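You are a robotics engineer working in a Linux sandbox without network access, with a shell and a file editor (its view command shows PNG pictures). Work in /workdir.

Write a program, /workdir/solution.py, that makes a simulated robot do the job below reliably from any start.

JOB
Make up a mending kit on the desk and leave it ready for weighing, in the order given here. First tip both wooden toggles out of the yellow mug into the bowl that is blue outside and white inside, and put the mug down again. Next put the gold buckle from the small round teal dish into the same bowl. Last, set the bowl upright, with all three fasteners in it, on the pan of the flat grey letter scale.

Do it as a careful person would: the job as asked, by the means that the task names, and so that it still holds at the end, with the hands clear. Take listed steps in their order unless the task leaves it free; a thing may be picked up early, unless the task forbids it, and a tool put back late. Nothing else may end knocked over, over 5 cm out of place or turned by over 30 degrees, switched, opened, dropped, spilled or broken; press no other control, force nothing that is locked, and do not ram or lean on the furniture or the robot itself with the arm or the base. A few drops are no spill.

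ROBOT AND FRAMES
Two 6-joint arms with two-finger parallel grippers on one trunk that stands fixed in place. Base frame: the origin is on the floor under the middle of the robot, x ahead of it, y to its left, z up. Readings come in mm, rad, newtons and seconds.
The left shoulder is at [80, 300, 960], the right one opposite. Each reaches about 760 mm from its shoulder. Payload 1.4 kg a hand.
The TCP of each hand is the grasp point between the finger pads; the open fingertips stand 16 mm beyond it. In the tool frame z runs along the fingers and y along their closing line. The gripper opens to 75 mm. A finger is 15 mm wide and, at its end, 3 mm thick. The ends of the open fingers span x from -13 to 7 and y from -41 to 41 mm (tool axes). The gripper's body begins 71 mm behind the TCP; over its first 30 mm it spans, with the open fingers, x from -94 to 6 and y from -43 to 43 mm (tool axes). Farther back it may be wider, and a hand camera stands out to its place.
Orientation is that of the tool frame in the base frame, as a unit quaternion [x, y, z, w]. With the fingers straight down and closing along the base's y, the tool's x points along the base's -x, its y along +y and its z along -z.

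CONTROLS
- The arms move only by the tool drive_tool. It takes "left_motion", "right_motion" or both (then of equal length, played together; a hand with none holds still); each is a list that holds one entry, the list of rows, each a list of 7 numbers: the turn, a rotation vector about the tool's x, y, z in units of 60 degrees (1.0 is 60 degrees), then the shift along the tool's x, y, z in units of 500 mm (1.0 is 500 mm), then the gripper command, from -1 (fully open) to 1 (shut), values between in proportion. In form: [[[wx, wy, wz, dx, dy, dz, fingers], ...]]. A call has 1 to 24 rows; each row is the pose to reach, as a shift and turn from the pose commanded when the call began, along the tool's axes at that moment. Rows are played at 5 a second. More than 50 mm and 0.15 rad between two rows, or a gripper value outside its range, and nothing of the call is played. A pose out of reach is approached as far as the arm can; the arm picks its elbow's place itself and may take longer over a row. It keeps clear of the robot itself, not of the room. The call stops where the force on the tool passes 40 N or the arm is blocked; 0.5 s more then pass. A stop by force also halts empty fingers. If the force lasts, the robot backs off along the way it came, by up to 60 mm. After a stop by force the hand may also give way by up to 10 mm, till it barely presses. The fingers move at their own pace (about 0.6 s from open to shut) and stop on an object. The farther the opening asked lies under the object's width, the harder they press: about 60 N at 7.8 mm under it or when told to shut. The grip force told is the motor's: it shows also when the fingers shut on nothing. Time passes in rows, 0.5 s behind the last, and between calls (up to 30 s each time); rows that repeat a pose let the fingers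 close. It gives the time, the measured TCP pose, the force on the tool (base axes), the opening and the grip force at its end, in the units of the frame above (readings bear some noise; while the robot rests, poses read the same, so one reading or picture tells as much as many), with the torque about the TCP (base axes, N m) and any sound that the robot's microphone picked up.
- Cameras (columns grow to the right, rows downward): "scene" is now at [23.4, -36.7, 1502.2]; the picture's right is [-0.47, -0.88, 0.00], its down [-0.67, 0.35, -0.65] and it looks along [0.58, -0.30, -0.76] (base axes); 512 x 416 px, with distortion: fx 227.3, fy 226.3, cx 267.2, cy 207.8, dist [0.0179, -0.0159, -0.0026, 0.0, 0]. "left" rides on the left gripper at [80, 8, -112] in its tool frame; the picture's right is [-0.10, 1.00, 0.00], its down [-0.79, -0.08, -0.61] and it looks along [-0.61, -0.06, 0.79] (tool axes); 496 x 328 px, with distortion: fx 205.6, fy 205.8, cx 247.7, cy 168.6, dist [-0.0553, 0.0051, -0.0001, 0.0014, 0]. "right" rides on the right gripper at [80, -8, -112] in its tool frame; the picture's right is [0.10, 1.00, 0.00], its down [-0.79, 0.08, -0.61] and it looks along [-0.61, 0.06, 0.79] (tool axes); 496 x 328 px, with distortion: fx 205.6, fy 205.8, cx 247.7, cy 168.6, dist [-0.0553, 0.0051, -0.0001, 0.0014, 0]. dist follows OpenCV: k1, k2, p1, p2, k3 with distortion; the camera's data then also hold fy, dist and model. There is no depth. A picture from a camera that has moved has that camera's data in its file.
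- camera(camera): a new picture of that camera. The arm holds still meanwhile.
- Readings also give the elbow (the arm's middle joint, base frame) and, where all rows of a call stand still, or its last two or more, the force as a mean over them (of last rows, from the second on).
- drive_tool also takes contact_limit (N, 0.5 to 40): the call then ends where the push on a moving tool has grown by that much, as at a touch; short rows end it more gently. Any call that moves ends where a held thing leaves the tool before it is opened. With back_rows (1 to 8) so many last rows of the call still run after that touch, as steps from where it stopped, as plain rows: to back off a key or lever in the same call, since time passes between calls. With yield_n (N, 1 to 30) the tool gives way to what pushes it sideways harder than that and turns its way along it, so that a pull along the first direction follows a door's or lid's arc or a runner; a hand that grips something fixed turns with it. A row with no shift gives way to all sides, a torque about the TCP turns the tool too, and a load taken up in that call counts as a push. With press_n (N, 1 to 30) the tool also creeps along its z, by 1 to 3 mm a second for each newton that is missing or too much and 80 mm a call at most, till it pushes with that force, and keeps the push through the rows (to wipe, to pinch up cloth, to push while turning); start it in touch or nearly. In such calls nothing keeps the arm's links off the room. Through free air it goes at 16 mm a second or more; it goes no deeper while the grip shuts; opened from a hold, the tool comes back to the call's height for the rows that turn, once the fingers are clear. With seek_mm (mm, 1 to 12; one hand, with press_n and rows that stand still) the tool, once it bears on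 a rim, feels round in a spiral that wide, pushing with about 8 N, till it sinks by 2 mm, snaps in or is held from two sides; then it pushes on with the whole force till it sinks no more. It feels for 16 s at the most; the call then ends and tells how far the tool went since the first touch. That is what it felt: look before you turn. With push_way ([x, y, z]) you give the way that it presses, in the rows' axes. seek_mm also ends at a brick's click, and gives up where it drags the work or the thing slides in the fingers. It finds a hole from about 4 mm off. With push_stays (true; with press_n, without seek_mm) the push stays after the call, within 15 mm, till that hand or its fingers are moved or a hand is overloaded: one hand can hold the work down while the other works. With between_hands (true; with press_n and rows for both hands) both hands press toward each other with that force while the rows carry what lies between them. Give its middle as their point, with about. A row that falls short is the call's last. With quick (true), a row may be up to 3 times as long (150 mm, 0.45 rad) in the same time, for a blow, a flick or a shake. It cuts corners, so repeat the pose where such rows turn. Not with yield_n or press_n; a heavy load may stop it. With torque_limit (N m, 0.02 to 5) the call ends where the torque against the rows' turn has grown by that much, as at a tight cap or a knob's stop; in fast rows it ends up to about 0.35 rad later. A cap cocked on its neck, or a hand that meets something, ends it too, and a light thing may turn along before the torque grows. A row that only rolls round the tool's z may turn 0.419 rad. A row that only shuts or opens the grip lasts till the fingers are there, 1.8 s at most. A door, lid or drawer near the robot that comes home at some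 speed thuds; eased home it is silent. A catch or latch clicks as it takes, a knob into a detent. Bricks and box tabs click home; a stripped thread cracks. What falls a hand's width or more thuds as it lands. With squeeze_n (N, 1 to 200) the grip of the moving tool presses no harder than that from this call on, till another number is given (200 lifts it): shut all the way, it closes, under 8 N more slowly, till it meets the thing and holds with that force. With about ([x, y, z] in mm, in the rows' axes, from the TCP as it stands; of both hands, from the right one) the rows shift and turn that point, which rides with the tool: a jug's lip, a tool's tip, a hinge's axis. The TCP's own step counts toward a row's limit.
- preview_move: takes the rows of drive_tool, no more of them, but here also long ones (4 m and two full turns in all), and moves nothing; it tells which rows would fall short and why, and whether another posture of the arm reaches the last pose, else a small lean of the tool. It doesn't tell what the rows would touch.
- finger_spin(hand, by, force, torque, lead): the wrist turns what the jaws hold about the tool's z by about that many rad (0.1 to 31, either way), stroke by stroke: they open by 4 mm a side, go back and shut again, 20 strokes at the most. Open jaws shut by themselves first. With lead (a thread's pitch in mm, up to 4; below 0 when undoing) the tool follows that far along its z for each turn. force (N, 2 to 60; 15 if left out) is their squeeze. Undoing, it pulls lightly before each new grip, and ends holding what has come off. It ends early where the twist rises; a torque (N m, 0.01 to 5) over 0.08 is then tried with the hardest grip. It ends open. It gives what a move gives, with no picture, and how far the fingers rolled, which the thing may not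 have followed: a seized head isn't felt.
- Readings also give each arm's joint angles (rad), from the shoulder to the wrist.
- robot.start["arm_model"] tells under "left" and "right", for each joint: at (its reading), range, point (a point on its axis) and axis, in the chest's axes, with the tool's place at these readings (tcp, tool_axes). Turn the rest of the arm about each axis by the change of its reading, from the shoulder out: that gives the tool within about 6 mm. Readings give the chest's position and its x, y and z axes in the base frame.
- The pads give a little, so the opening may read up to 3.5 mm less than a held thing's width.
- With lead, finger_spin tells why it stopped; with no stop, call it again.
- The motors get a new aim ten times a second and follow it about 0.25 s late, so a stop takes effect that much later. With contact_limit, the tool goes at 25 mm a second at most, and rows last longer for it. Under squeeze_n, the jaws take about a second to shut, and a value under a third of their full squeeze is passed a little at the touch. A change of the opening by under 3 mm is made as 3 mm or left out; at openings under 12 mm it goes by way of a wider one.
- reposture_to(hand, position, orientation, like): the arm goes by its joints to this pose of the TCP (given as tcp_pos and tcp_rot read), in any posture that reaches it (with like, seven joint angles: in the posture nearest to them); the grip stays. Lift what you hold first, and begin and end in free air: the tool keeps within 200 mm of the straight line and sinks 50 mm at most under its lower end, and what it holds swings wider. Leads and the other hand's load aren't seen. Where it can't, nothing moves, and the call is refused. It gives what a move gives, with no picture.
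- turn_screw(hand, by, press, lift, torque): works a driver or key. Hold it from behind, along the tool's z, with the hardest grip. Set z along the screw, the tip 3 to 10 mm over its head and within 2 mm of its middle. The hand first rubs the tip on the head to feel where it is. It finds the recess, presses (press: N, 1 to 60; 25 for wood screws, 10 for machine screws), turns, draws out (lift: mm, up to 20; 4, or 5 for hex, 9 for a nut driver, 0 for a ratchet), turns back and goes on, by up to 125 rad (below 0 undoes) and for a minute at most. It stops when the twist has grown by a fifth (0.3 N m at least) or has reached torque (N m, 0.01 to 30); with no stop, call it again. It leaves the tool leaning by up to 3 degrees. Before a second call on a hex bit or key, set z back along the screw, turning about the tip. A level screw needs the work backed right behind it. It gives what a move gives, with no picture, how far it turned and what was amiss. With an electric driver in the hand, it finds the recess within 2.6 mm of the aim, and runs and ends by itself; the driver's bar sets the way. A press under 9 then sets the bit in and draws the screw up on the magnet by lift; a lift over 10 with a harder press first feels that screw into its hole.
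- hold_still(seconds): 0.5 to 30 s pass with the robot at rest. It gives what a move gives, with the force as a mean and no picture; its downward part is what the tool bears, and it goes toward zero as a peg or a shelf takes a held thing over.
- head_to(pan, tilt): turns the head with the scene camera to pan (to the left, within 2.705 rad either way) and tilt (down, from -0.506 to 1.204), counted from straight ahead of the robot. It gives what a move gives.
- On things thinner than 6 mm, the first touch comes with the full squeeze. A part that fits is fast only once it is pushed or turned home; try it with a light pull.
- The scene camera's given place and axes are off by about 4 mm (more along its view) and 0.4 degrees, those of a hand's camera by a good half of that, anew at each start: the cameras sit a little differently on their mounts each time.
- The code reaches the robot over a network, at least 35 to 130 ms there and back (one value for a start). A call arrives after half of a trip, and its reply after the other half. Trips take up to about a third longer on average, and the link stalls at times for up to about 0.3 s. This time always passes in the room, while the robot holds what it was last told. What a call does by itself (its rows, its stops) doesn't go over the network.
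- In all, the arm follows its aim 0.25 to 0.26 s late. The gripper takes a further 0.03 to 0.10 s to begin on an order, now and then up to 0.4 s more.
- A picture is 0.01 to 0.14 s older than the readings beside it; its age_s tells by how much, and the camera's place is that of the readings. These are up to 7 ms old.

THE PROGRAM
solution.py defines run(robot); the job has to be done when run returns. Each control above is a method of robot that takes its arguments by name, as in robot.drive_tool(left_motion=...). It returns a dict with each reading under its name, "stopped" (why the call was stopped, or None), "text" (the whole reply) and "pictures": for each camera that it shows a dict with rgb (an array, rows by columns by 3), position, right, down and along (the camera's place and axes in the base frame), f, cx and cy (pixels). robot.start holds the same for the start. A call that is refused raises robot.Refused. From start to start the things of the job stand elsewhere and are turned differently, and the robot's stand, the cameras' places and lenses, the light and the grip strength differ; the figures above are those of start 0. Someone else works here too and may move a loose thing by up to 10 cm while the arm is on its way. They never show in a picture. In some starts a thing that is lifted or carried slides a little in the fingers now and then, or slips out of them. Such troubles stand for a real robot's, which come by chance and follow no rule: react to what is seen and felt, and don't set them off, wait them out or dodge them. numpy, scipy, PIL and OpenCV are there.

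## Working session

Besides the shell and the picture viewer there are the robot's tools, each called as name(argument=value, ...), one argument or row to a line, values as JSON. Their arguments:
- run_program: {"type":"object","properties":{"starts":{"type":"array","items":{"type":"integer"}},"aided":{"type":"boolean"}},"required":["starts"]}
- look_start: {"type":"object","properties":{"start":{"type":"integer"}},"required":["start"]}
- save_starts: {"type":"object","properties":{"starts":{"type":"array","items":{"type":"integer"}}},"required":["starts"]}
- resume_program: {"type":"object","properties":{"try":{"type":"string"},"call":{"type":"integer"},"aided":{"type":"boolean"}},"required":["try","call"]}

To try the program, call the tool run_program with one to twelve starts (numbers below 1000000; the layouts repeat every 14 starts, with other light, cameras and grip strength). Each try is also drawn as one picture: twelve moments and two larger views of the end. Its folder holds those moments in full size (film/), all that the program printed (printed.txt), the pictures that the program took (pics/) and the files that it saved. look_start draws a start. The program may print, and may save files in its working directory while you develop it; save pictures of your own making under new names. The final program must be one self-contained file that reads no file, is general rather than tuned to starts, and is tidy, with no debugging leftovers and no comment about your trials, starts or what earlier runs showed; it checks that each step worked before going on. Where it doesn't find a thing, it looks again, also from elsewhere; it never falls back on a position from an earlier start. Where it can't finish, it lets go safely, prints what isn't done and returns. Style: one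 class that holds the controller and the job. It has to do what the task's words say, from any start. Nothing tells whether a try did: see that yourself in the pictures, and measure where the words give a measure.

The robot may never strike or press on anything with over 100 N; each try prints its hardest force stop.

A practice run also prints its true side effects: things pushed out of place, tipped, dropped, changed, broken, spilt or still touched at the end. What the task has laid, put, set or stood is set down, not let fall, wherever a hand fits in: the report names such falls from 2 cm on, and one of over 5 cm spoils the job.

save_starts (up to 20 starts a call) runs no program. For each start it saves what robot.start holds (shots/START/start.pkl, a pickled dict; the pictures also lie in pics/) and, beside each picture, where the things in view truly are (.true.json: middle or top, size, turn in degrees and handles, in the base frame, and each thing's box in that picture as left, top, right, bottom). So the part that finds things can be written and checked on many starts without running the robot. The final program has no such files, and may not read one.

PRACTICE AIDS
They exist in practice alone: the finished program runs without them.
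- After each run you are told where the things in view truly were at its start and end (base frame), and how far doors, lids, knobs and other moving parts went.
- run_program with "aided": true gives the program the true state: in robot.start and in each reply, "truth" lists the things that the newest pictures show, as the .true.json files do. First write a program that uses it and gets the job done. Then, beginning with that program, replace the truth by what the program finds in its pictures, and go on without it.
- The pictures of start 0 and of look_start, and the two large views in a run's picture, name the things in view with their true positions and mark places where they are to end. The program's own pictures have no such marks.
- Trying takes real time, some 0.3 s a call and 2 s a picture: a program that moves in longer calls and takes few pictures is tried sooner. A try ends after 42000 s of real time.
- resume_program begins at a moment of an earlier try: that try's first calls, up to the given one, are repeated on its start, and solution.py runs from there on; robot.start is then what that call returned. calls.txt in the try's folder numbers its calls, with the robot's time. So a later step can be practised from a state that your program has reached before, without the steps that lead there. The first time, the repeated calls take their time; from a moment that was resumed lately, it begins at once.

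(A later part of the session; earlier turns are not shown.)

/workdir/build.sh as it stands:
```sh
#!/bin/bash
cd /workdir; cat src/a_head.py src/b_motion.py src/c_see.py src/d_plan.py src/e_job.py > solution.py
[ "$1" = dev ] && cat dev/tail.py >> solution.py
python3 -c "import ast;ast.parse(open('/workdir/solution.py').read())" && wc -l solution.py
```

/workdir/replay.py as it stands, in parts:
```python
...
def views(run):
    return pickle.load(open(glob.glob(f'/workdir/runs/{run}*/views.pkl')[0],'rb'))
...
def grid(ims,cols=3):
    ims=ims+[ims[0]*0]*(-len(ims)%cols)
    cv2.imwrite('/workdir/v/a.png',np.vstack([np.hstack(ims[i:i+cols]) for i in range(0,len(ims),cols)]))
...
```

```bash
cd /workdir && for s in 4 8 6; do echo == $s; cut -c1-190 runs/010_start$s/log.txt; done
```

```text
== 4
#1 look scene: mug[-2. -2.]+6deg bowl[ 1. -4.] dish[ 1. -4.] scale[ 4. -2.] (scale 0.87)
PICK mug t 0.0
#6 look left: mug[ 5. -3.]+6deg (match 0.88)
#7 settle left [ 0.5 -0.9  2.5] -> [-0.4 -0.5 -0.3] in 1 tcp [651. 328. 884.]
#9 look left: (match 0.92)
#11 fingers left 46 -> 46.1 err [-0.4 -0.5 -0.3] -> [ 0.2 -0.1  0.1] F [-0.1, -0.7, 2.3]
#12 settle left [0.5 0.  5.4] -> [2.5 0.5 3.2] in 4 tcp [691. 313. 843.]
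#17 fingers left 0 -> 9.5 err [2.5 0.5 3.2] -> [ 2.  -2.6  2.9] F [0.6, 0.1, 3.2]
#18 settle left [ -3.   -1.4 -14.2] -> [-0.2  0.3 -0.6] in 1 tcp [688. 313. 864.]
  offsets left [ 0.6 -0.1 -0.  -1.6  1.8 -1.9] lean 54 w 9.2
#21 settle left [-0.8 -0.4 -0.8] -> [-0.8 -0.4 -0.8] in 0 tcp [469. 182. 898.]
#22 look scene: bowl[ 6. -4.] dish[ 5. -4.]
  SOUND 25 heard: thud, thud
#29 settle left [ 2.  -0.6  6.9] -> [1.6 0.1 4.7] in 1 tcp [690. 313. 847.]
#32 fingers left 21 -> 21.1 err [0.8 0.  8.1] -> [0.2 0.3 5.2] F [-1.8, -0.6, 1.4]
#33 fingers left 46 -> 46.1 err [0.2 0.3 5.2] -> [-0.3  0.2  4.3] F [-0.6, -0.7, 3.1]
#36 look left: bowl[ 8. -5.] (match 0.74)
  contents [1.0, 0.99, 0.07] 0.0 [[18.0, 8.0], [-17.0, 7.0]] False
PICK buckle t 64.5
#39 look left: dish[11. -5.] buckle[10. -5.]+1deg (buckle 0.78) (match 0.00)
#41 settle left [-1.5 -0.6 -0.9] -> [-1.5 -0.6 -0.9] in 0 tcp [277. 269. 844.]
#42 look left: bowl[14. -4.] dish[12. -3.] buckle[11. -4.]+1deg (buckle 0.83) (match 0.00)
#44 fingers left 46 -> 46.1 err [-2.3 -0.7 -1.3] -> [-2.1 -0.2 -1.4] F [0.2, -0.6, 0.0]
#45 settle left [-1.1 -0.5 -1.7] -> [-0.7  0.1 -0.3] in 1 tcp [279. 271. 787.]
#49 fingers left 0 -> 23.2 err [ 3.7 -1.3 10.7] -> [ 1.   1.  10.4] F [-2.5, -1.3, 16.3]
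#50 settle left [0.9 1.8 0.5] -> [0.9 1.8 0.5] in 0 tcp [280. 272. 805.]
  offsets left [ 0.7  0.1 -0.6 -1.8  2.4 -1. ] lean 1 w 23.2
#51 settle left [-1.3 -0.2  0. ] -> [-1.3 -0.2  0. ] in 0 tcp [502. 230. 873.]
#52 look left: bowl[13. -4.]
#54 settle left [ 0.9 -0.3  1.2] -> [ 0.9 -0.3  1.2] in 0 tcp [503. 230. 796.]
#55 fingers left 35 -> 35.3 err [ 0.9 -0.3  1.2] -> [1.2 0.1 0.5] F [-0.8, -0.3, 1.4]
#58 look left: bowl[13. -4.] (match 0.67)
  contents [1.0, 0.99, 0.77] 120.978806 [[18.0, 10.0], [-15.0, 7.0], [11.0, -22.0]] True
PICK bowl t 104.3
#60 look left: mug[15. -8.]+4deg bowl[11. -8.] (match 0.68)
#61 settle left [-1.6 -0.4  1. ] -> [-1.6 -0.4  1. ] in 0 tcp [488. 327. 875.]
#62 look left: bowl[12. -8.] (match 0.93)
#64 fingers left 46 -> 46.1 err [-0.4 -1.4  1.1] -> [-0.3 -1.   1.1] F [-5.4, -1.4, -0.8]
#65 settle left [ 0.  -1.5  1. ] -> [ 0.  -1.5  1. ] in 0 tcp [493. 309. 813.]
#66 fingers left 0 -> 11.7 err [ 0.  -1.5  1. ] -> [ 1.2 -0.9 -0.5] F [3.5, 0.8, 2.5]
#67 settle left [-0.2 -1.5 -4.5] -> [-2.  -0.1 -1.8] in 1 tcp [491. 311. 835.]
  offsets left [ 0.3  0.2 -0.5 -2.3  3.1 -0.6] lean 20 w 11.7
#69 settle left [-1.9  0.4  1.9] -> [-1.3 -0.3  0.3] in 1 tcp [521. 515. 852.]
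#71 look left:
#72 look scene: mug[12. -6.]+2deg dish[10. -7.] scale[20. -2.] (scale 0.81)
#73 settle left [-1.6 -1.  -9.2] -> [-0.5  0.7  2.7] in 4 tcp [535. 508. 855.]
#78 look left:
#79 look scene: mug[12. -6.]+2deg dish[10. -7.] scale[20. -2.] (scale 0.80)
#81 settle left [1.8 2.4 9.9] -> [-0.3 -1.4  1.3] in 1 tcp [535. 506. 833.]
#84 fingers left 24 -> 23.8 err [-1.3 -1.5  3.7] -> [ 1.7 -1.3  2.5] F [1.4, 0.8, 1.6]
#85 fingers left 46 -> 45.7 err [ 1.7 -1.3  2.5] -> [ 1.7 -1.3  2.4] F [-0.3, 0.3, 1.8]
#88 look left: mug[10. -7.]+2deg bowl[13. -5.] (match 0.92)
#89 look scene: mug[11. -7.]+2deg dish[ 9. -7.] scale[20. -2.] (scale 0.78)
END t 143.9 calls 89
== 8
#1 look scene: mug[-4.  1.]+7deg bowl[-5.  0.] dish[-6.  1.] scale[0. 1.] (scale 0.97)
PICK mug t 0.0
#4 look right: mug[12.  4.]+2deg bowl[11.  1.] (match 0.94)
#5 settle right [ 0.3 -0.2 -2.8] -> [ 0.1  1.6 -0.3] in 2 tcp [ 543. -267.  869.]
#8 look right: (match 0.92)
#10 fingers right 46 -> 46.1 err [ 0.1  1.6 -0.3] -> [ 0.2  1.3 -0.3] F [1.2, -0.1, -2.2]
#11 settle right [ 0.1 -0.8  3.4] -> [1.5 0.4 0.3] in 1 tcp [ 574. -239.  826.]
#13 fingers right 0 -> 13.3 err [1.5 0.4 0.3] -> [2.2 0.7 0.7] F [-1.1, -0.9, 1.0]
#14 settle right [ 0.4  1.5 -3.8] -> [ 1.2 -0.1 -0. ] in 1 tcp [ 574. -240.  851.]
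  offsets right [ 0.2 -0.4  0.7 -3.6 -0.6 -0.3] lean 55 w 13.3
#17 settle right [-2.   0.5 -1.8] -> [-1.4  0.1  1.3] in 2 tcp [449. -15. 947.]
#20 look scene: bowl[9. 1.] dish[6. 3.] scale[16.  6.] (scale 0.80)
#27 settle right [ 0.7 -0.8  4.3] -> [ 0.7 -0.8  4.3] in 0 tcp [ 574. -241.  832.]
#29 fingers right 25 -> 25.4 err [ 0.8 -0.4  7.8] -> [-0.2 -1.   3.2] F [-0.9, -0.5, 2.3]
#30 fingers right 46 -> 46.3 err [-0.2 -1.   3.2] -> [-0.9 -1.1  2.8] F [-2.1, -0.9, 1.4]
#33 look right: mug[13.  7.]+3deg bowl[12.  7.] dish@[352. 105.] buckle[8. 6.]+179deg (buckle 0.80) (match 0.90)
  contents [0.99, 0.99, 0.0] 0.0 [[-12.0, -18.0], [-3.0, 0.0]] False
PICK buckle t 59.6
#35 look right: dish[10.  3.] buckle[10.  4.]+179deg (buckle 0.74) (match 0.00)
#36 settle right [-0.6 -0.2  1.4] -> [-0.6 -0.2  1.4] in 0 tcp [344.  97. 846.]
#37 look right: dish[10.  2.] buckle[10.  2.]+179deg (buckle 0.86) (match 0.00)
#39 fingers right 46 -> 46.1 err [-1.5 -1.5 -5.1] -> [-1.5 -1.7 -5.2] F [2.4, 3.1, 0.4]
#40 settle right [0.  0.3 1.6] -> [0.  0.3 1.6] in 0 tcp [351. 102. 789.]
#43 fingers right 0 -> 23.0 err [ 0.6  1.3 10.8] -> [ 1.9  2.6 10.8] F [2.5, 5.2, 6.1]
#44 settle right [-2.  -2.2 -5.7] -> [1.1 1.6 3.1] in 1 tcp [352. 103. 813.]
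  offsets right [ 1.4 -1.   0.5 -2.9  1.1  1. ] lean 10 w 23.0
#46 settle right [-0.2 -0.2  0.5] -> [-0.2 -0.2  0.5] in 0 tcp [ 501. -106.  873.]
#47 look right: mug[14.  8.]+3deg bowl[14.  6.] dish@[354. 103.]
  STOP 49 clock: 88.0 | left_tcp_pos: [498.5, 296.2, 866.1] | left_tcp_rot: [0.005, 1.0, -0.004, 0.005] | left_wrist_force: [0.8, 0.6, 0.6] | left_wrist_torque: [0.0, 0.0, -0.02] | left_grip
LET GO 49
#50 fingers right 0 -> 0.0 err [0. 0. 0.] -> [0. 0. 0.] F [-3.0, -0.5, -0.2]
#51 fingers right 46 -> 45.7 err [0. 0. 0.] -> [ 0.  -0.3 -0. ] F [-2.0, -1.0, -0.1]
#55 look scene: mug[15.  8.]+3deg bowl[13.  5.] dish[9. 5.] scale[19.  7.] (scale 0.97)
#58 look right: mug[15.  7.]+3deg bowl[12.  7.] dish@[352. 103.] (buckle 0.24) (match 0.89)
  contents [1.0, 0.99, 0.07] 7.4388313 [[-13.0, -17.0], [-7.0, -4.0]] False
#60 look right: mug[13.  8.]+3deg bowl[11.  7.] dish@[353. 103.] (buckle 0.25) (match 0.91)
  contents [1.0, 0.99, 0.08] 11.886143 [[-12.0, -18.0], [-9.0, -5.0]] False
#62 look right: mug[13.  8.]+8deg bowl[12.  6.] (buckle 0.21) (match 0.89)
  contents [0.99, 0.98, 0.16] 94.30056 [[-12.0, -17.0], [-10.0, -3.0]] True
PICK bowl t 116.8
#64 look right: mug[14.  8.]+1deg bowl[13.  7.] dish@[353. 102.] (buckle 0.24) (match 0.92)
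#65 settle right [0.6 1.1 1.5] -> [0.6 1.1 1.5] in 0 tcp [410. -61. 862.]
#66 look right: bowl[15.  7.] dish[9. 1.] (buckle 0.16) (match 0.68)
#68 fingers right 46 -> 45.7 err [-0.2  0.9  1.6] -> [0.1 0.9 1.7] F [2.1, 0.8, -0.7]
#69 settle right [-0.  -0.7  1.1] -> [-0.  -0.7  1.1] in 0 tcp [446. -51. 813.]
#70 fingers right 0 -> 10.3 err [-0.  -0.7  1.1] -> [-0.2  0.2 -1.7] F [-2.7, -1.3, -0.6]
#71 settle right [-2.3 -1.2 -4.3] -> [-1.9 -0.  -2. ] in 1 tcp [444. -50. 835.]
  offsets right [ 1.4 -1.2  0.9 -3.7  1.4  1.6] lean 48 w 10.3
#73 settle right [-1.  -1.7  2.5] -> [-0.9 -0.5 -0.1] in 4 tcp [647.  22. 852.]
#78 look right: (buckle 0.30)
#79 look scene: mug[188.  36.]+1deg dish[9. 3.] scale[19.  4.] (scale 0.79)
#81 settle right [2.8 1.4 5.3] -> [1.  1.  4.5] in 3 tcp [649.  20. 836.]
#86 fingers right 22 -> 22.3 err [0.6 0.4 8.3] -> [ 1.6 -1.1  6.6] F [-3.5, -1.6, 2.3]
#87 fingers right 46 -> 46.3 err [ 1.6 -1.1  6.6] -> [-2.7 -3.1 -3. ] F [-5.6, -1.8, 0.8]
#90 look right: bowl[11. 18.] (buckle 0.00) (match 0.01)
#91 look scene: mug[14.  9.]+4deg dish@[352. 105.] scale[16.  7.] (scale 0.84)
END t 168.6 calls 91
== 6
#1 look scene: mug[1. 0.]+7deg bowl[-0.  1.] dish[1. 1.] scale[ 6. -1.] (scale 0.91)
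PICK mug t 0.0
#4 look left: mug[-0.  1.]-0deg (match 0.94)
#5 settle left [-0.4  0.9 -4.6] -> [-0.2  0.8 -0.2] in 2 tcp [ 420. -134.  869.]
#8 look left: (match 0.90)
#10 fingers left 46 -> 46.1 err [-0.2  0.8 -0.2] -> [0.1 0.3 1.7] F [0.9, 1.5, -2.1]
#11 settle left [-0.1 -0.6  5.7] -> [ 0.6 -0.3  0.9] in 1 tcp [ 462. -136.  827.]
#13 fingers left 0 -> 13.4 err [ 0.6 -0.3  0.9] -> [ 0.9 -0.8  0.8] F [-2.1, 2.2, 1.2]
#14 settle left [ 1.1 -0.2 -5.9] -> [ 0.2 -1.9  2.9] in 2 tcp [ 462. -138.  854.]
  offsets left [ 0.1  0.3  0.2 -0.3 -0.4  0.6] lean 55 w 13.4
#18 settle left [-0.2 -0.2 -0.4] -> [-0.2 -0.2 -0.4] in 0 tcp [538. 111. 945.]
#19 look scene: bowl[-1.  1.] dish[-0.  2.] scale[6. 2.] (scale 0.86)
#26 settle left [ 0.5 -1.   6.3] -> [ 0.7 -0.9 -0.3] in 1 tcp [ 462. -137.  828.]
#29 fingers left 25 -> 25.4 err [ 0.2 -0.7  3.1] -> [ 0.9 -0.5  3.7] F [-0.9, -0.4, 1.1]
#30 fingers left 46 -> 46.4 err [ 0.9 -0.5  3.7] -> [ 1.  -0.5  3.7] F [-0.2, 0.3, 0.3]
#33 look left: bowl[2. 2.] dish[3. 2.] (buckle 0.29) (match 0.78)
  contents [0.99, 0.97, 0.01] 0.0 [[-15.0, -8.0], [-6.0, 14.0]] False
PICK buckle t 63.7
#35 look left: dish[2. 0.] buckle[3. 0.]-179deg (buckle 0.76) (match 0.00)
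#36 settle left [-1.1  0.8  1.3] -> [-1.1  0.8  1.3] in 0 tcp [528. 263. 846.]
#37 look left: bowl[ 1. -1.] dish[0. 0.] buckle[1. 0.]-179deg (buckle 0.87) (match 0.00)
#39 fingers left 46 -> 46.1 err [-1.1  0.7  0.8] -> [-1.8  0.8 -2.2] F [3.6, 0.3, 0.7]
#40 settle left [0.9 0.3 1.4] -> [0.9 0.3 1.4] in 0 tcp [532. 263. 789.]
#43 fingers left 0 -> 23.0 err [ 0.2  0.3 10.6] -> [ 1.3  2.  10.3] F [5.1, 0.0, 5.0]
#44 settle left [-2.   1.7 -3.1] -> [ 2.7 -0.9  1.1] in 1 tcp [534. 261. 808.]
  offsets left [ 0.3  0.1 -0.6 -0.   0.7 -0.1] lean 6 w 23.0
#46 settle left [-2.3 -0.2 -2.8] -> [-2.   0.2 -0.2] in 3 tcp [499.  16. 872.]
#50 look left: mug[-0. -0.]+8deg bowl[ 2. -2.]
#52 settle left [ 0.6 -0.4  3.3] -> [ 0.6 -0.4  3.3] in 0 tcp [503.  14. 798.]
#53 fingers left 35 -> 35.0 err [ 0.6 -0.4  3.3] -> [-0.3 -0.2  0.4] F [0.7, -0.6, 1.8]
#56 look left: bowl[ 2. -2.] (match 0.85)
  contents [0.99, 0.99, 0.39] 49.149708 [[-18.0, -5.0], [-9.0, 14.0]] True
PICK bowl t 103.1
#61 look right: bowl[-0.  0.] dish[-1.  1.] (buckle 0.18) (match 0.84)
#62 settle right [ 1.  -0.8 -2.7] -> [ 1.2 -0.   1.5] in 1 tcp [403.  45. 862.]
#64 look right: bowl[-0.  1.] dish[-3. -1.] (buckle 0.26) (match 0.00)
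#66 fingers right 46 -> 46.1 err [0.3 0.7 1.4] -> [0.3 0.6 1.4] F [2.1, 1.4, -1.2]
#67 settle right [-2.1 -0.4  2.3] -> [0.4 0.9 0.2] in 1 tcp [433.  67. 812.]
#69 fingers right 0 -> 10.9 err [0.4 0.9 0.2] -> [-4.3 -0.4 -6. ] F [-1.7, -1.8, 0.7]
#70 settle right [-1.8 -1.4 -7. ] -> [-1.3  0.6 -0.8] in 1 tcp [432.  66. 836.]
  offsets right [-1.7  1.3 -0.1  2.  -1.6 -3.7] lean 48 w 10.9
#72 settle right [-1.4 -2.8 -0.9] -> [0.6 0.8 1.5] in 1 tcp [666. -40. 853.]
#74 look right: dish[-2. -3.] (buckle 0.24)
#75 look scene: mug[-2. -0.]+8deg dish[-1. -3.] scale[ 3. -9.] (scale 0.79)
#77 settle right [-1.9 -1.2 -3.9] -> [-1.9 -1.2 -3.9] in 0 tcp [661. -53. 828.]
#79 fingers right 23 -> 22.7 err [-5.4 -0.8 -5.9] -> [-0.2  0.1 -0.8] F [-6.1, -1.5, 1.3]
#80 fingers right 46 -> 45.8 err [-0.2  0.1 -0.8] -> [-0.1  0.2 -0.7] F [-6.3, -2.4, 0.4]
#83 look right: bowl[-3. -6.] (match 0.00)
#84 look scene: mug[-3. -2.]+6deg bowl[-3. -4.] dish[-1. -3.] scale[ 3. -6.] (scale 0.82)
END t 146.6 calls 84
```

View /workdir/runs/010_start8/film.png

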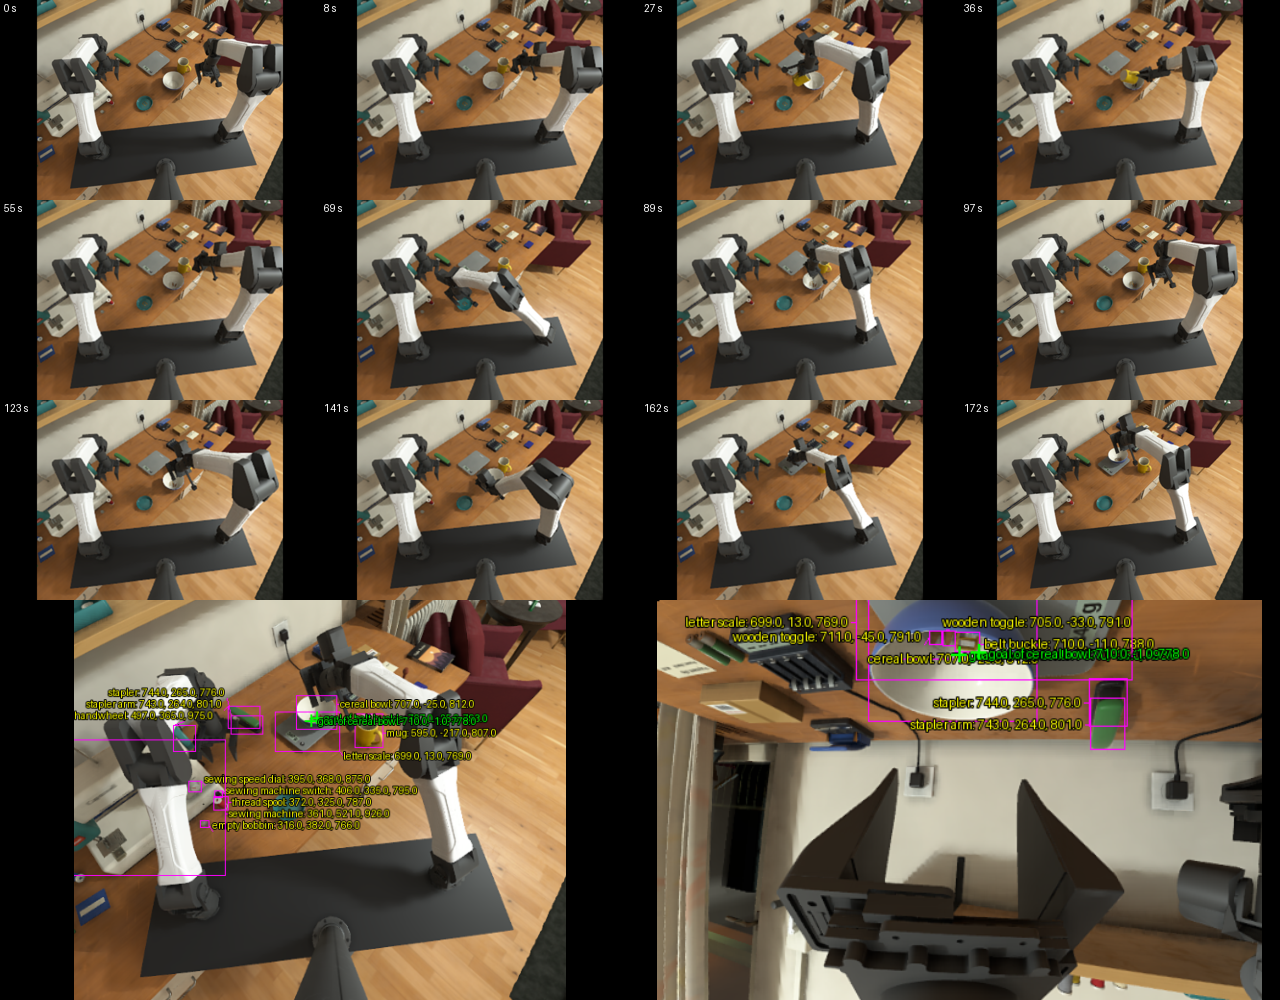

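```bash
cd /workdir && cat t_log.py; python3 t_log.py runs/010_start8 43 50 2>&1 | cut -c1-220; cat runs/010_start8/calls.txt | sed -n 40,52p | cut -c1-200; python3 - <<'E'
import pickle
L=pickle.load(open('runs/010_start8/log.pkl','rb'))
print(L[48][2]['text'])
E
```

```text
import sys,pickle,glob,numpy as np
run,a,b=sys.argv[1],int(sys.argv[2]),int(sys.argv[3])
L=pickle.load(open(glob.glob(f'/workdir/runs/{run}*/log.pkl')[0],'rb'))
for i,(n,kw,r) in enumerate(L,1):
    if a<=i<=b:
        if n!='drive_tool':print(i,n,kw);continue
        h='left' if 'left_motion' in kw else 'right'
        print(i,h,len(kw[h+'_motion'][0]),'t',r['clock'],r[h+'_tcp_pos'],'w',r[h+'_gripper_width'],'g',r[h+'_grasp_force'],'F',r[h+'_wrist_force'],'T',r[h+'_wrist_torque'],r['stopped'] or '',[k+':'+str(r[k])[:90] for k in r if not k.startswith(('left_','right_','chest','head','clock','text','stopped','truth','taken'))] or '')
Traceback (most recent call last):
  File "/workdir/t_log.py", line 3, in <module>
    L=pickle.load(open(glob.glob(f'/workdir/runs/{run}*/log.pkl')[0],'rb'))
                       ~~~~~~~~~~~~~~~~~~~~~~~~~~~~~~~~~~~~~~~~~~^^^
IndexError: list index out of range
40 72.7 s drive_tool
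41 74.1 s drive_tool
42 75.3 s drive_tool
43 76.8 s drive_tool
44 78.8 s drive_tool
45 79.8 s drive_tool
46 84.2 s drive_tool
47 84.3 s camera
48 85.4 s drive_tool
49 88.0 s drive_tool
50 89.2 s drive_tool
51 90.8 s drive_tool
52 93.0 s drive_tool
clock: 88.0
left_tcp_pos: [498.5, 296.2, 866.1]
left_tcp_rot: [0.005, 1.0, -0.004, 0.005]
left_wrist_force: [0.8, 0.6, 0.6]
left_wrist_torque: [0.0, 0.0, -0.02]
left_gripper_width: 75.1
left_grasp_force: 0.0
left_joint angles: [0.005, 0.908, 0.0, 0.963, 1.258, 1.562, -0.005]
left_elbow: [288.1, 299.1, 1121.8]
right_tcp_pos: [494.0, -117.9, 823.6]
right_tcp_rot: [-0.207, 0.973, 0.028, 0.098]
right_wrist_force: [-2.4, -0.9, -1.1]
right_wrist_torque: [0.06, -0.02, 0.04]
right_gripper_width: 0.0
right_grasp_force: 39.4
right_joint angles: [0.393, 0.866, 0.0, 1.199, 0.873, 1.552, -0.024]
right_elbow: [264.0, -215.0, 1131.1]
right joints allow a turn about the tool's z of: [2.094, -2.094]
chest position: [-0.1, -0.1, 959.9]
chest axes: [[1.0, 0.0, 0.0], [0.0, 1.0, 0.0], [0.0, 0.0, 1.0]]
head pan, tilt: [-0.11, 1.133]
stopped in row 9 (right hand): the held thing left the tool; the commanded pose is now the measured one
```

```bash
cd /workdir; cat replay.py
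```

```text
import sys,pickle,time,numpy as np,cv2,types,glob
exec(''.join(open(f'/workdir/src/{f}.py').read() for f in('a_head','b_motion','c_see','d_plan','e_job')))
np.set_printoptions(precision=1,suppress=True,linewidth=200)
def views(run):
    return pickle.load(open(glob.glob(f'/workdir/runs/{run}*/views.pkl')[0],'rb'))
def restore(e):
    n,cam,ev,state,pic,tr=e
    k=MendingKit.__new__(MendingKit);k.__dict__.update(pickle.loads(state))
    k.robot=types.SimpleNamespace(camera=lambda camera:{'pictures':{camera:pic}})
    return k
def draw(k,v,n=''):
    im=(v['rgb'][:,:,::-1]*(.6+.4*v['free'][...,None])).astype(np.uint8).copy()
    T=dict(k.things)
    for h in HANDS:
        if k.held[h]:T[k.held[h][0]]=k.held_pose(h)
    for name,p in T.items():
        pts=ring(*RIMS[name],36) if name in RIMS else np.array([(x,y,0) for x in np.linspace(-110,110,12) for y in(-85,85)]+[(x,y,0) for y in np.linspace(-85,85,10) for x in(-110,110)]) if name=='scale' else np.array([(x,y,3) for x in(-16,16) for y in(-12,12)])
        for q in k.pixels(v,carried(p,pts)):cv2.circle(im,tuple(int(round(a)) for a in q),1,(0,255,0) if name in v.get('seen',[]) else (0,0,255),-1)
    cv2.putText(im,str(n),(4,16),0,.5,(0,255,255),1)
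    return cv2.copyMakeBorder(im,0,416-im.shape[0],0,512-im.shape[1],cv2.BORDER_CONSTANT)
def grid(ims,cols=3):
    ims=ims+[ims[0]*0]*(-len(ims)%cols)
    cv2.imwrite('/workdir/v/a.png',np.vstack([np.hstack(ims[i:i+cols]) for i in range(0,len(ims),cols)]))
if __name__=='__main__':
    ims=[]
    for arg in sys.argv[1:]:
        run,ns=arg.split(':')
        for e in views(run):
            if str(e[0]) in ns.split(','):
                k=restore(e);v=k.look(e[1],e[2]);print(run,e[0],v['seen']);ims.append(draw(k,v,f'{run} {e[0]}'))
    grid(ims)
```

```bash
cd /workdir && python3 t_log.py 010_start8 43 50 2>&1 | cut -c1-220; python3 - <<'E'
import pickle,cv2,numpy as np
from replay import *
V=views('010_start8')
ims=[]
for e in V:
    if e[0] in (47,58,62):
        im=e[4]['rgb'][:,:,::-1]
        ims.append(cv2.resize(im[100:300,120:380],None,fx=2.4,fy=2.4,interpolation=cv2.INTER_CUBIC))
V=views('010_start6')
for e in V:
    if e[0] in (50,56,61):
        im=e[4]['rgb'][:,:,::-1]
        ims.append(cv2.resize(im[100:300,120:380],None,fx=2.4,fy=2.4,interpolation=cv2.INTER_CUBIC))
grid(ims)
E
```

```text
43 right 3 t 76.8 [352.4, 88.2, 779.6] w 23.0 g 56.8 F [2.5, 5.2, 6.1] T [-0.16, 0.04, -0.04]  ["right joints allow a turn about the tool's z of:[1.745, -2.269]"]
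44 right 7 t 78.8 [348.5, 83.6, 799.3] w 23.0 g 57.1 F [1.3, 1.3, -2.5] T [0.03, 0.02, 0.01]  ["right joints allow a turn about the tool's z of:[1.745, -2.269]"]
45 right 2 t 79.8 [351.8, 87.4, 807.9] w 23.0 g 56.9 F [1.7, 3.5, -1.1] T [0.01, 0.01, -0.03]  ["right joints allow a turn about the tool's z of:[1.745, -2.269]"]
46 right 19 t 84.2 [493.9, -118.9, 866.9] w 23.0 g 57.1 F [6.4, 3.4, 0.8] T [-0.05, 0.03, 0.0]  ["right joints allow a turn about the tool's z of:[2.094, -2.094]"]
47 camera {'camera': 'right'}
48 right 2 t 85.4 [494.0, -118.5, 866.9] w 23.0 g 57.2 F [0.9, 1.0, -1.4] T [-0.04, -0.04, -0.05]  ["right joints allow a turn about the tool's z of:[2.094, -2.094]"]
49 right 15 t 88.0 [494.0, -117.9, 823.6] w 0.0 g 39.4 F [-2.4, -0.9, -1.1] T [0.06, -0.02, 0.04] stopped in row 9 (right hand): the held thing left the tool; the commanded pose is now the measured one ["right joints all
50 right 3 t 89.2 [494.0, -117.9, 823.6] w 0.0 g 39.5 F [-3.0, -0.5, -0.2] T [-0.01, -0.03, 0.0]  ["right joints allow a turn about the tool's z of:[2.094, -2.094]"]
```

View /workdir/v/a.png

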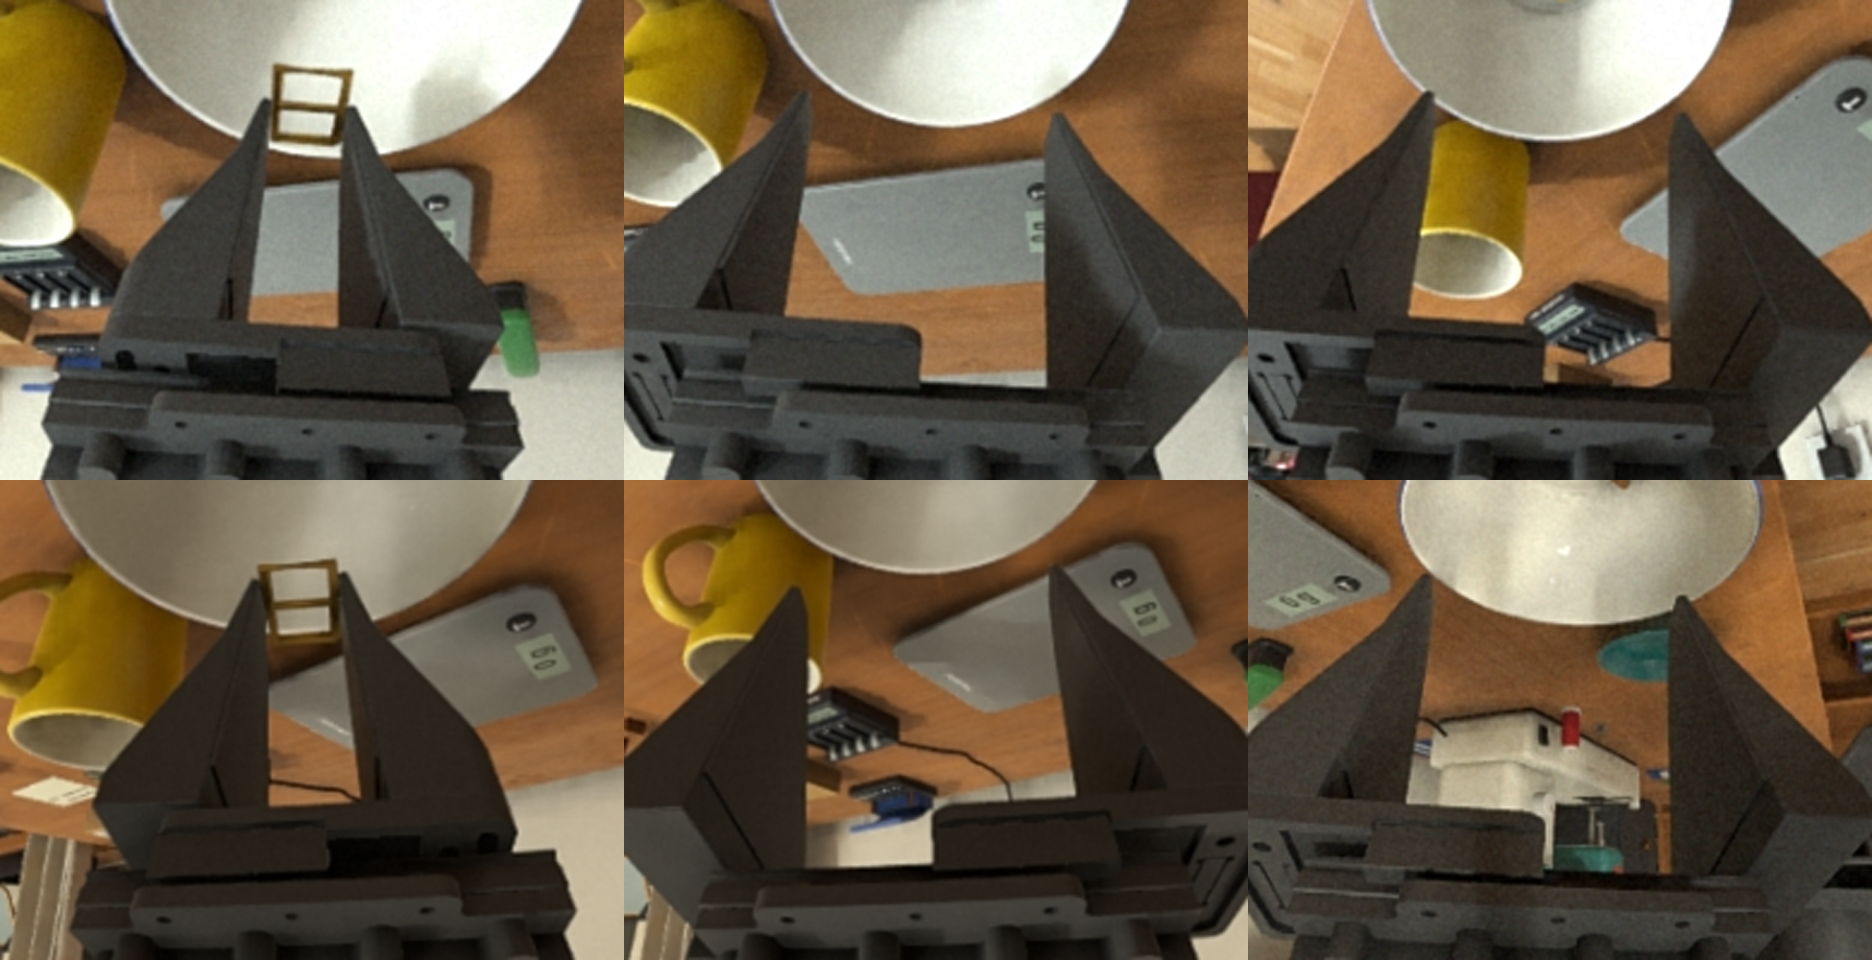

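```bash
cd /workdir && cat > solution.py <<'E'
import numpy as np, cv2
def run(robot):
    hand = 'right' if robot.start['right_gripper_width'] < 40 else 'left'
    ims = []
    for i in range(8):
        p = robot.camera(camera=hand)['pictures'][hand]
        ims.append(cv2.resize(p['rgb'][110:180, 195:285, ::-1], None, fx=5, fy=5, interpolation=cv2.INTER_CUBIC))
        r = robot.hold_still(seconds=5)
        print(r['clock'], r[hand + '_gripper_width'], r[hand + '_grasp_force'], r['stopped'])
    cv2.imwrite('creep.png', np.vstack([np.hstack(ims[:4]), np.hstack(ims[4:])]))
E
```

```text
(no output)
```

resume_program(
  try="010_start8",
  call=45,
)

```text
start 8: the program ran to its end; ended at 125 s after 16 calls; force stops 0; side effects: buckle is still touched; picture: runs/011_start8/film.png
truly, at the start (base frame, mm): mug middle [593.0, -212.0, 807.0], turned -139.0 degrees; cereal bowl middle [473.0, -112.0, 794.0], turned 103.0 degrees; belt buckle middle [343.0, 101.0, 766.0], turned -139.0 degrees; letter scale pan top [710.0, -1.0, 778.0], turned -139.0 degrees; sewing machine switch middle [406.0, 335.0, 795.0], turned to -0.0 degrees (shut 0.0, open 20.0); sewing speed dial middle [395.0, 368.0, 875.0], turned to 0.0 degrees (shut 0.0, open 70.0); handwheel middle [497.0, 365.0, 975.0], turned to -0.0 degrees (shut 0.0, open 360.0); thread spool middle [372.0, 325.0, 787.0], turned -96.0 degrees; empty bobbin middle [316.0, 382.0, 766.0], turned -139.0 degrees; sewing machine middle [361.0, 521.0, 926.0], turned -49.0 degrees; stapler arm middle [743.0, 264.0, 801.0], turned to -0.0 degrees (shut 0.0, open 9.0); stapler middle [744.0, 265.0, 776.0], turned -129.0 degrees; sewing machine cord middle [651.0, 487.0, 775.0]; trinket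 dish middle [343.0, 101.0, 771.0], turned -139.0 degrees; letter scale tare button middle [601.0, 41.0, 779.0], slid to -0.0 (shut 0.0, open 2.0); letter scale middle [699.0, 13.0, 769.0], turned -139.0 degrees
truly, at the end (base frame, mm): mug middle [595.0, -217.0, 807.0], turned -140.0 degrees; cereal bowl middle [473.0, -112.0, 794.0], turned 103.0 degrees; belt buckle middle [342.0, 100.0, 793.0], turned -141.0 degrees; letter scale pan top [710.0, -1.0, 778.0], turned -139.0 degrees; trinket dish middle [344.0, 100.0, 771.0], turned -139.0 degrees; sewing machine switch middle [406.0, 335.0, 795.0], turned to -0.0 degrees (shut 0.0, open 20.0); sewing speed dial middle [395.0, 368.0, 875.0], turned to 0.0 degrees (shut 0.0, open 70.0); handwheel middle [497.0, 365.0, 975.0], turned to -0.0 degrees (shut 0.0, open 360.0); thread spool middle [372.0, 325.0, 787.0], turned -96.0 degrees; empty bobbin middle [316.0, 382.0, 766.0], turned -139.0 degrees; sewing machine middle [361.0, 521.0, 926.0], turned -49.0 degrees; stapler arm middle [743.0, 264.0, 801.0], turned to -0.0 degrees (shut 0.0, open 9.0); stapler middle [744.0, 265.0, 776.0], turned -129.0 degrees; sewing machine cord middle [651.0, 487.0, 775.0]; letter scale tare button middle [601.0, 41.0, 779.0], slid to -0.0 (shut 0.0, open 2.0); letter scale middle [699.0, 13.0, 769.0], turned -139.0 degrees
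truly, parts that move: sewing machine switch turns from 0 (shut) to 20 (open) degrees: -0 at the start, -0 to -0 on the way, -0 at the end; sewing speed dial turns from 0 (shut) to 70 (open) degrees: 0 at the start, 0 to 0 on the way, 0 at the end; handwheel turns from 0 (shut) to 360 (open) degrees: -0 at the start, -0 to -0 on the way, -0 at the end; stapler arm turns from 0 (shut) to 9 (open) degrees: -0 at the start, -0 to -0 on the way, -0 at the end; letter scale tare button slides from 0 (shut) to 2 (open) mm: -0 at the start, -0 to -0 on the way, -0 at the end
85.5 23.0 57.0 None
91.1 23.0 57.4 None
96.8 23.0 57.1 None
102.4 23.0 56.6 None
108.1 23.0 56.6 None
113.7 23.0 57.0 None
119.4 23.0 57.2 None
125.0 23.0 57.2 None
```

View /workdir/runs/011_start8/creep.png

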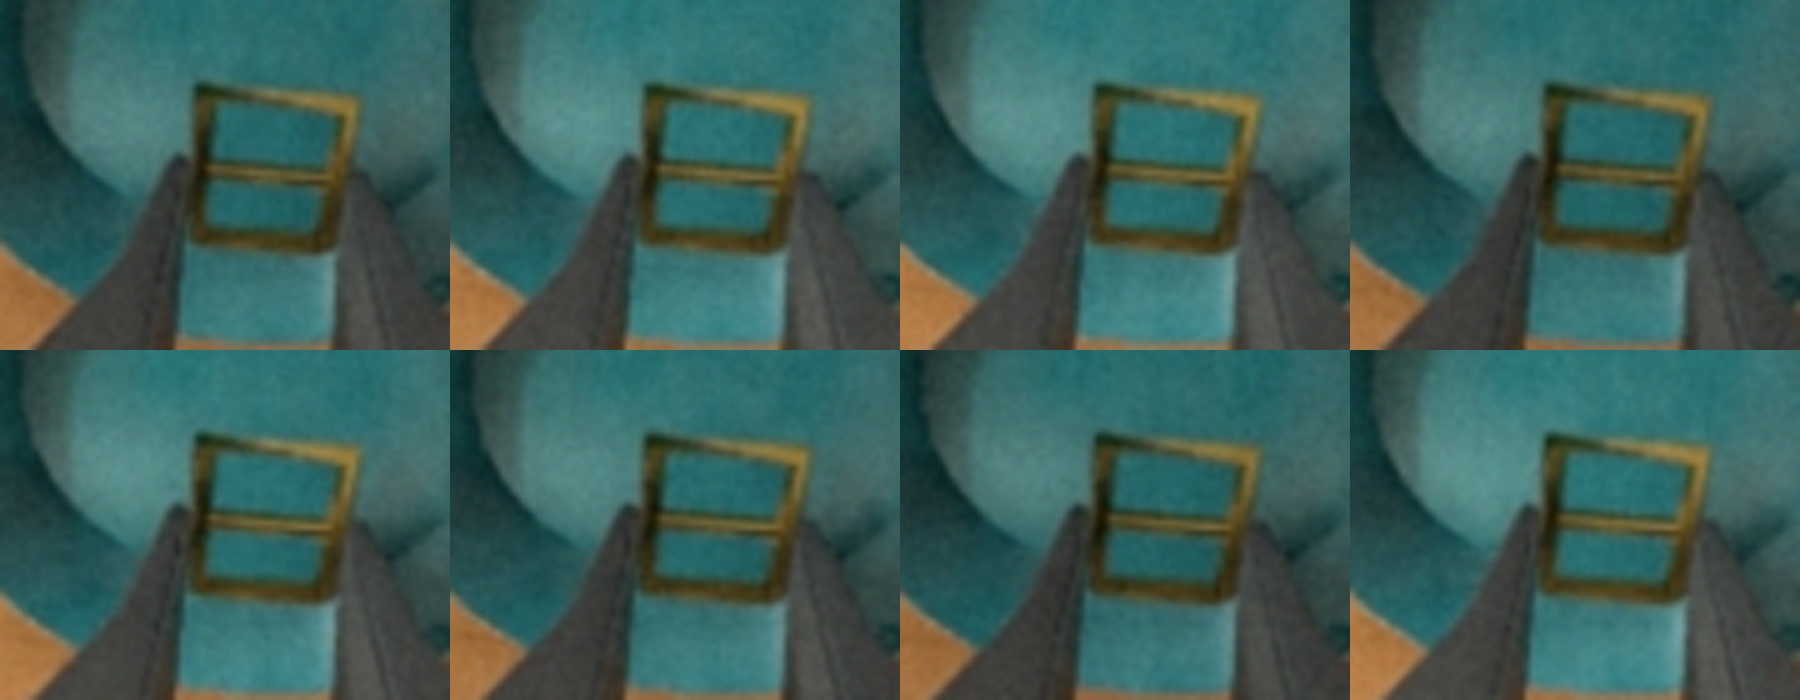

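```bash
cd /workdir && ls runs/011_start8 && ./build.sh dev
```

```text
calls.txt
creep.png
film
film.png
pics
printed.txt
solution.py
1278 solution.py
```

```bash
cd /workdir
python3 replay.py 010_start8:58,60,62,78,79,90
```

```text
010_start8 58 ['mug', 'bowl', 'dish']
010_start8 60 ['mug', 'bowl', 'dish']
010_start8 62 ['mug', 'bowl']
010_start8 78 []
010_start8 79 ['mug', 'dish', 'scale']
010_start8 90 ['bowl']
```

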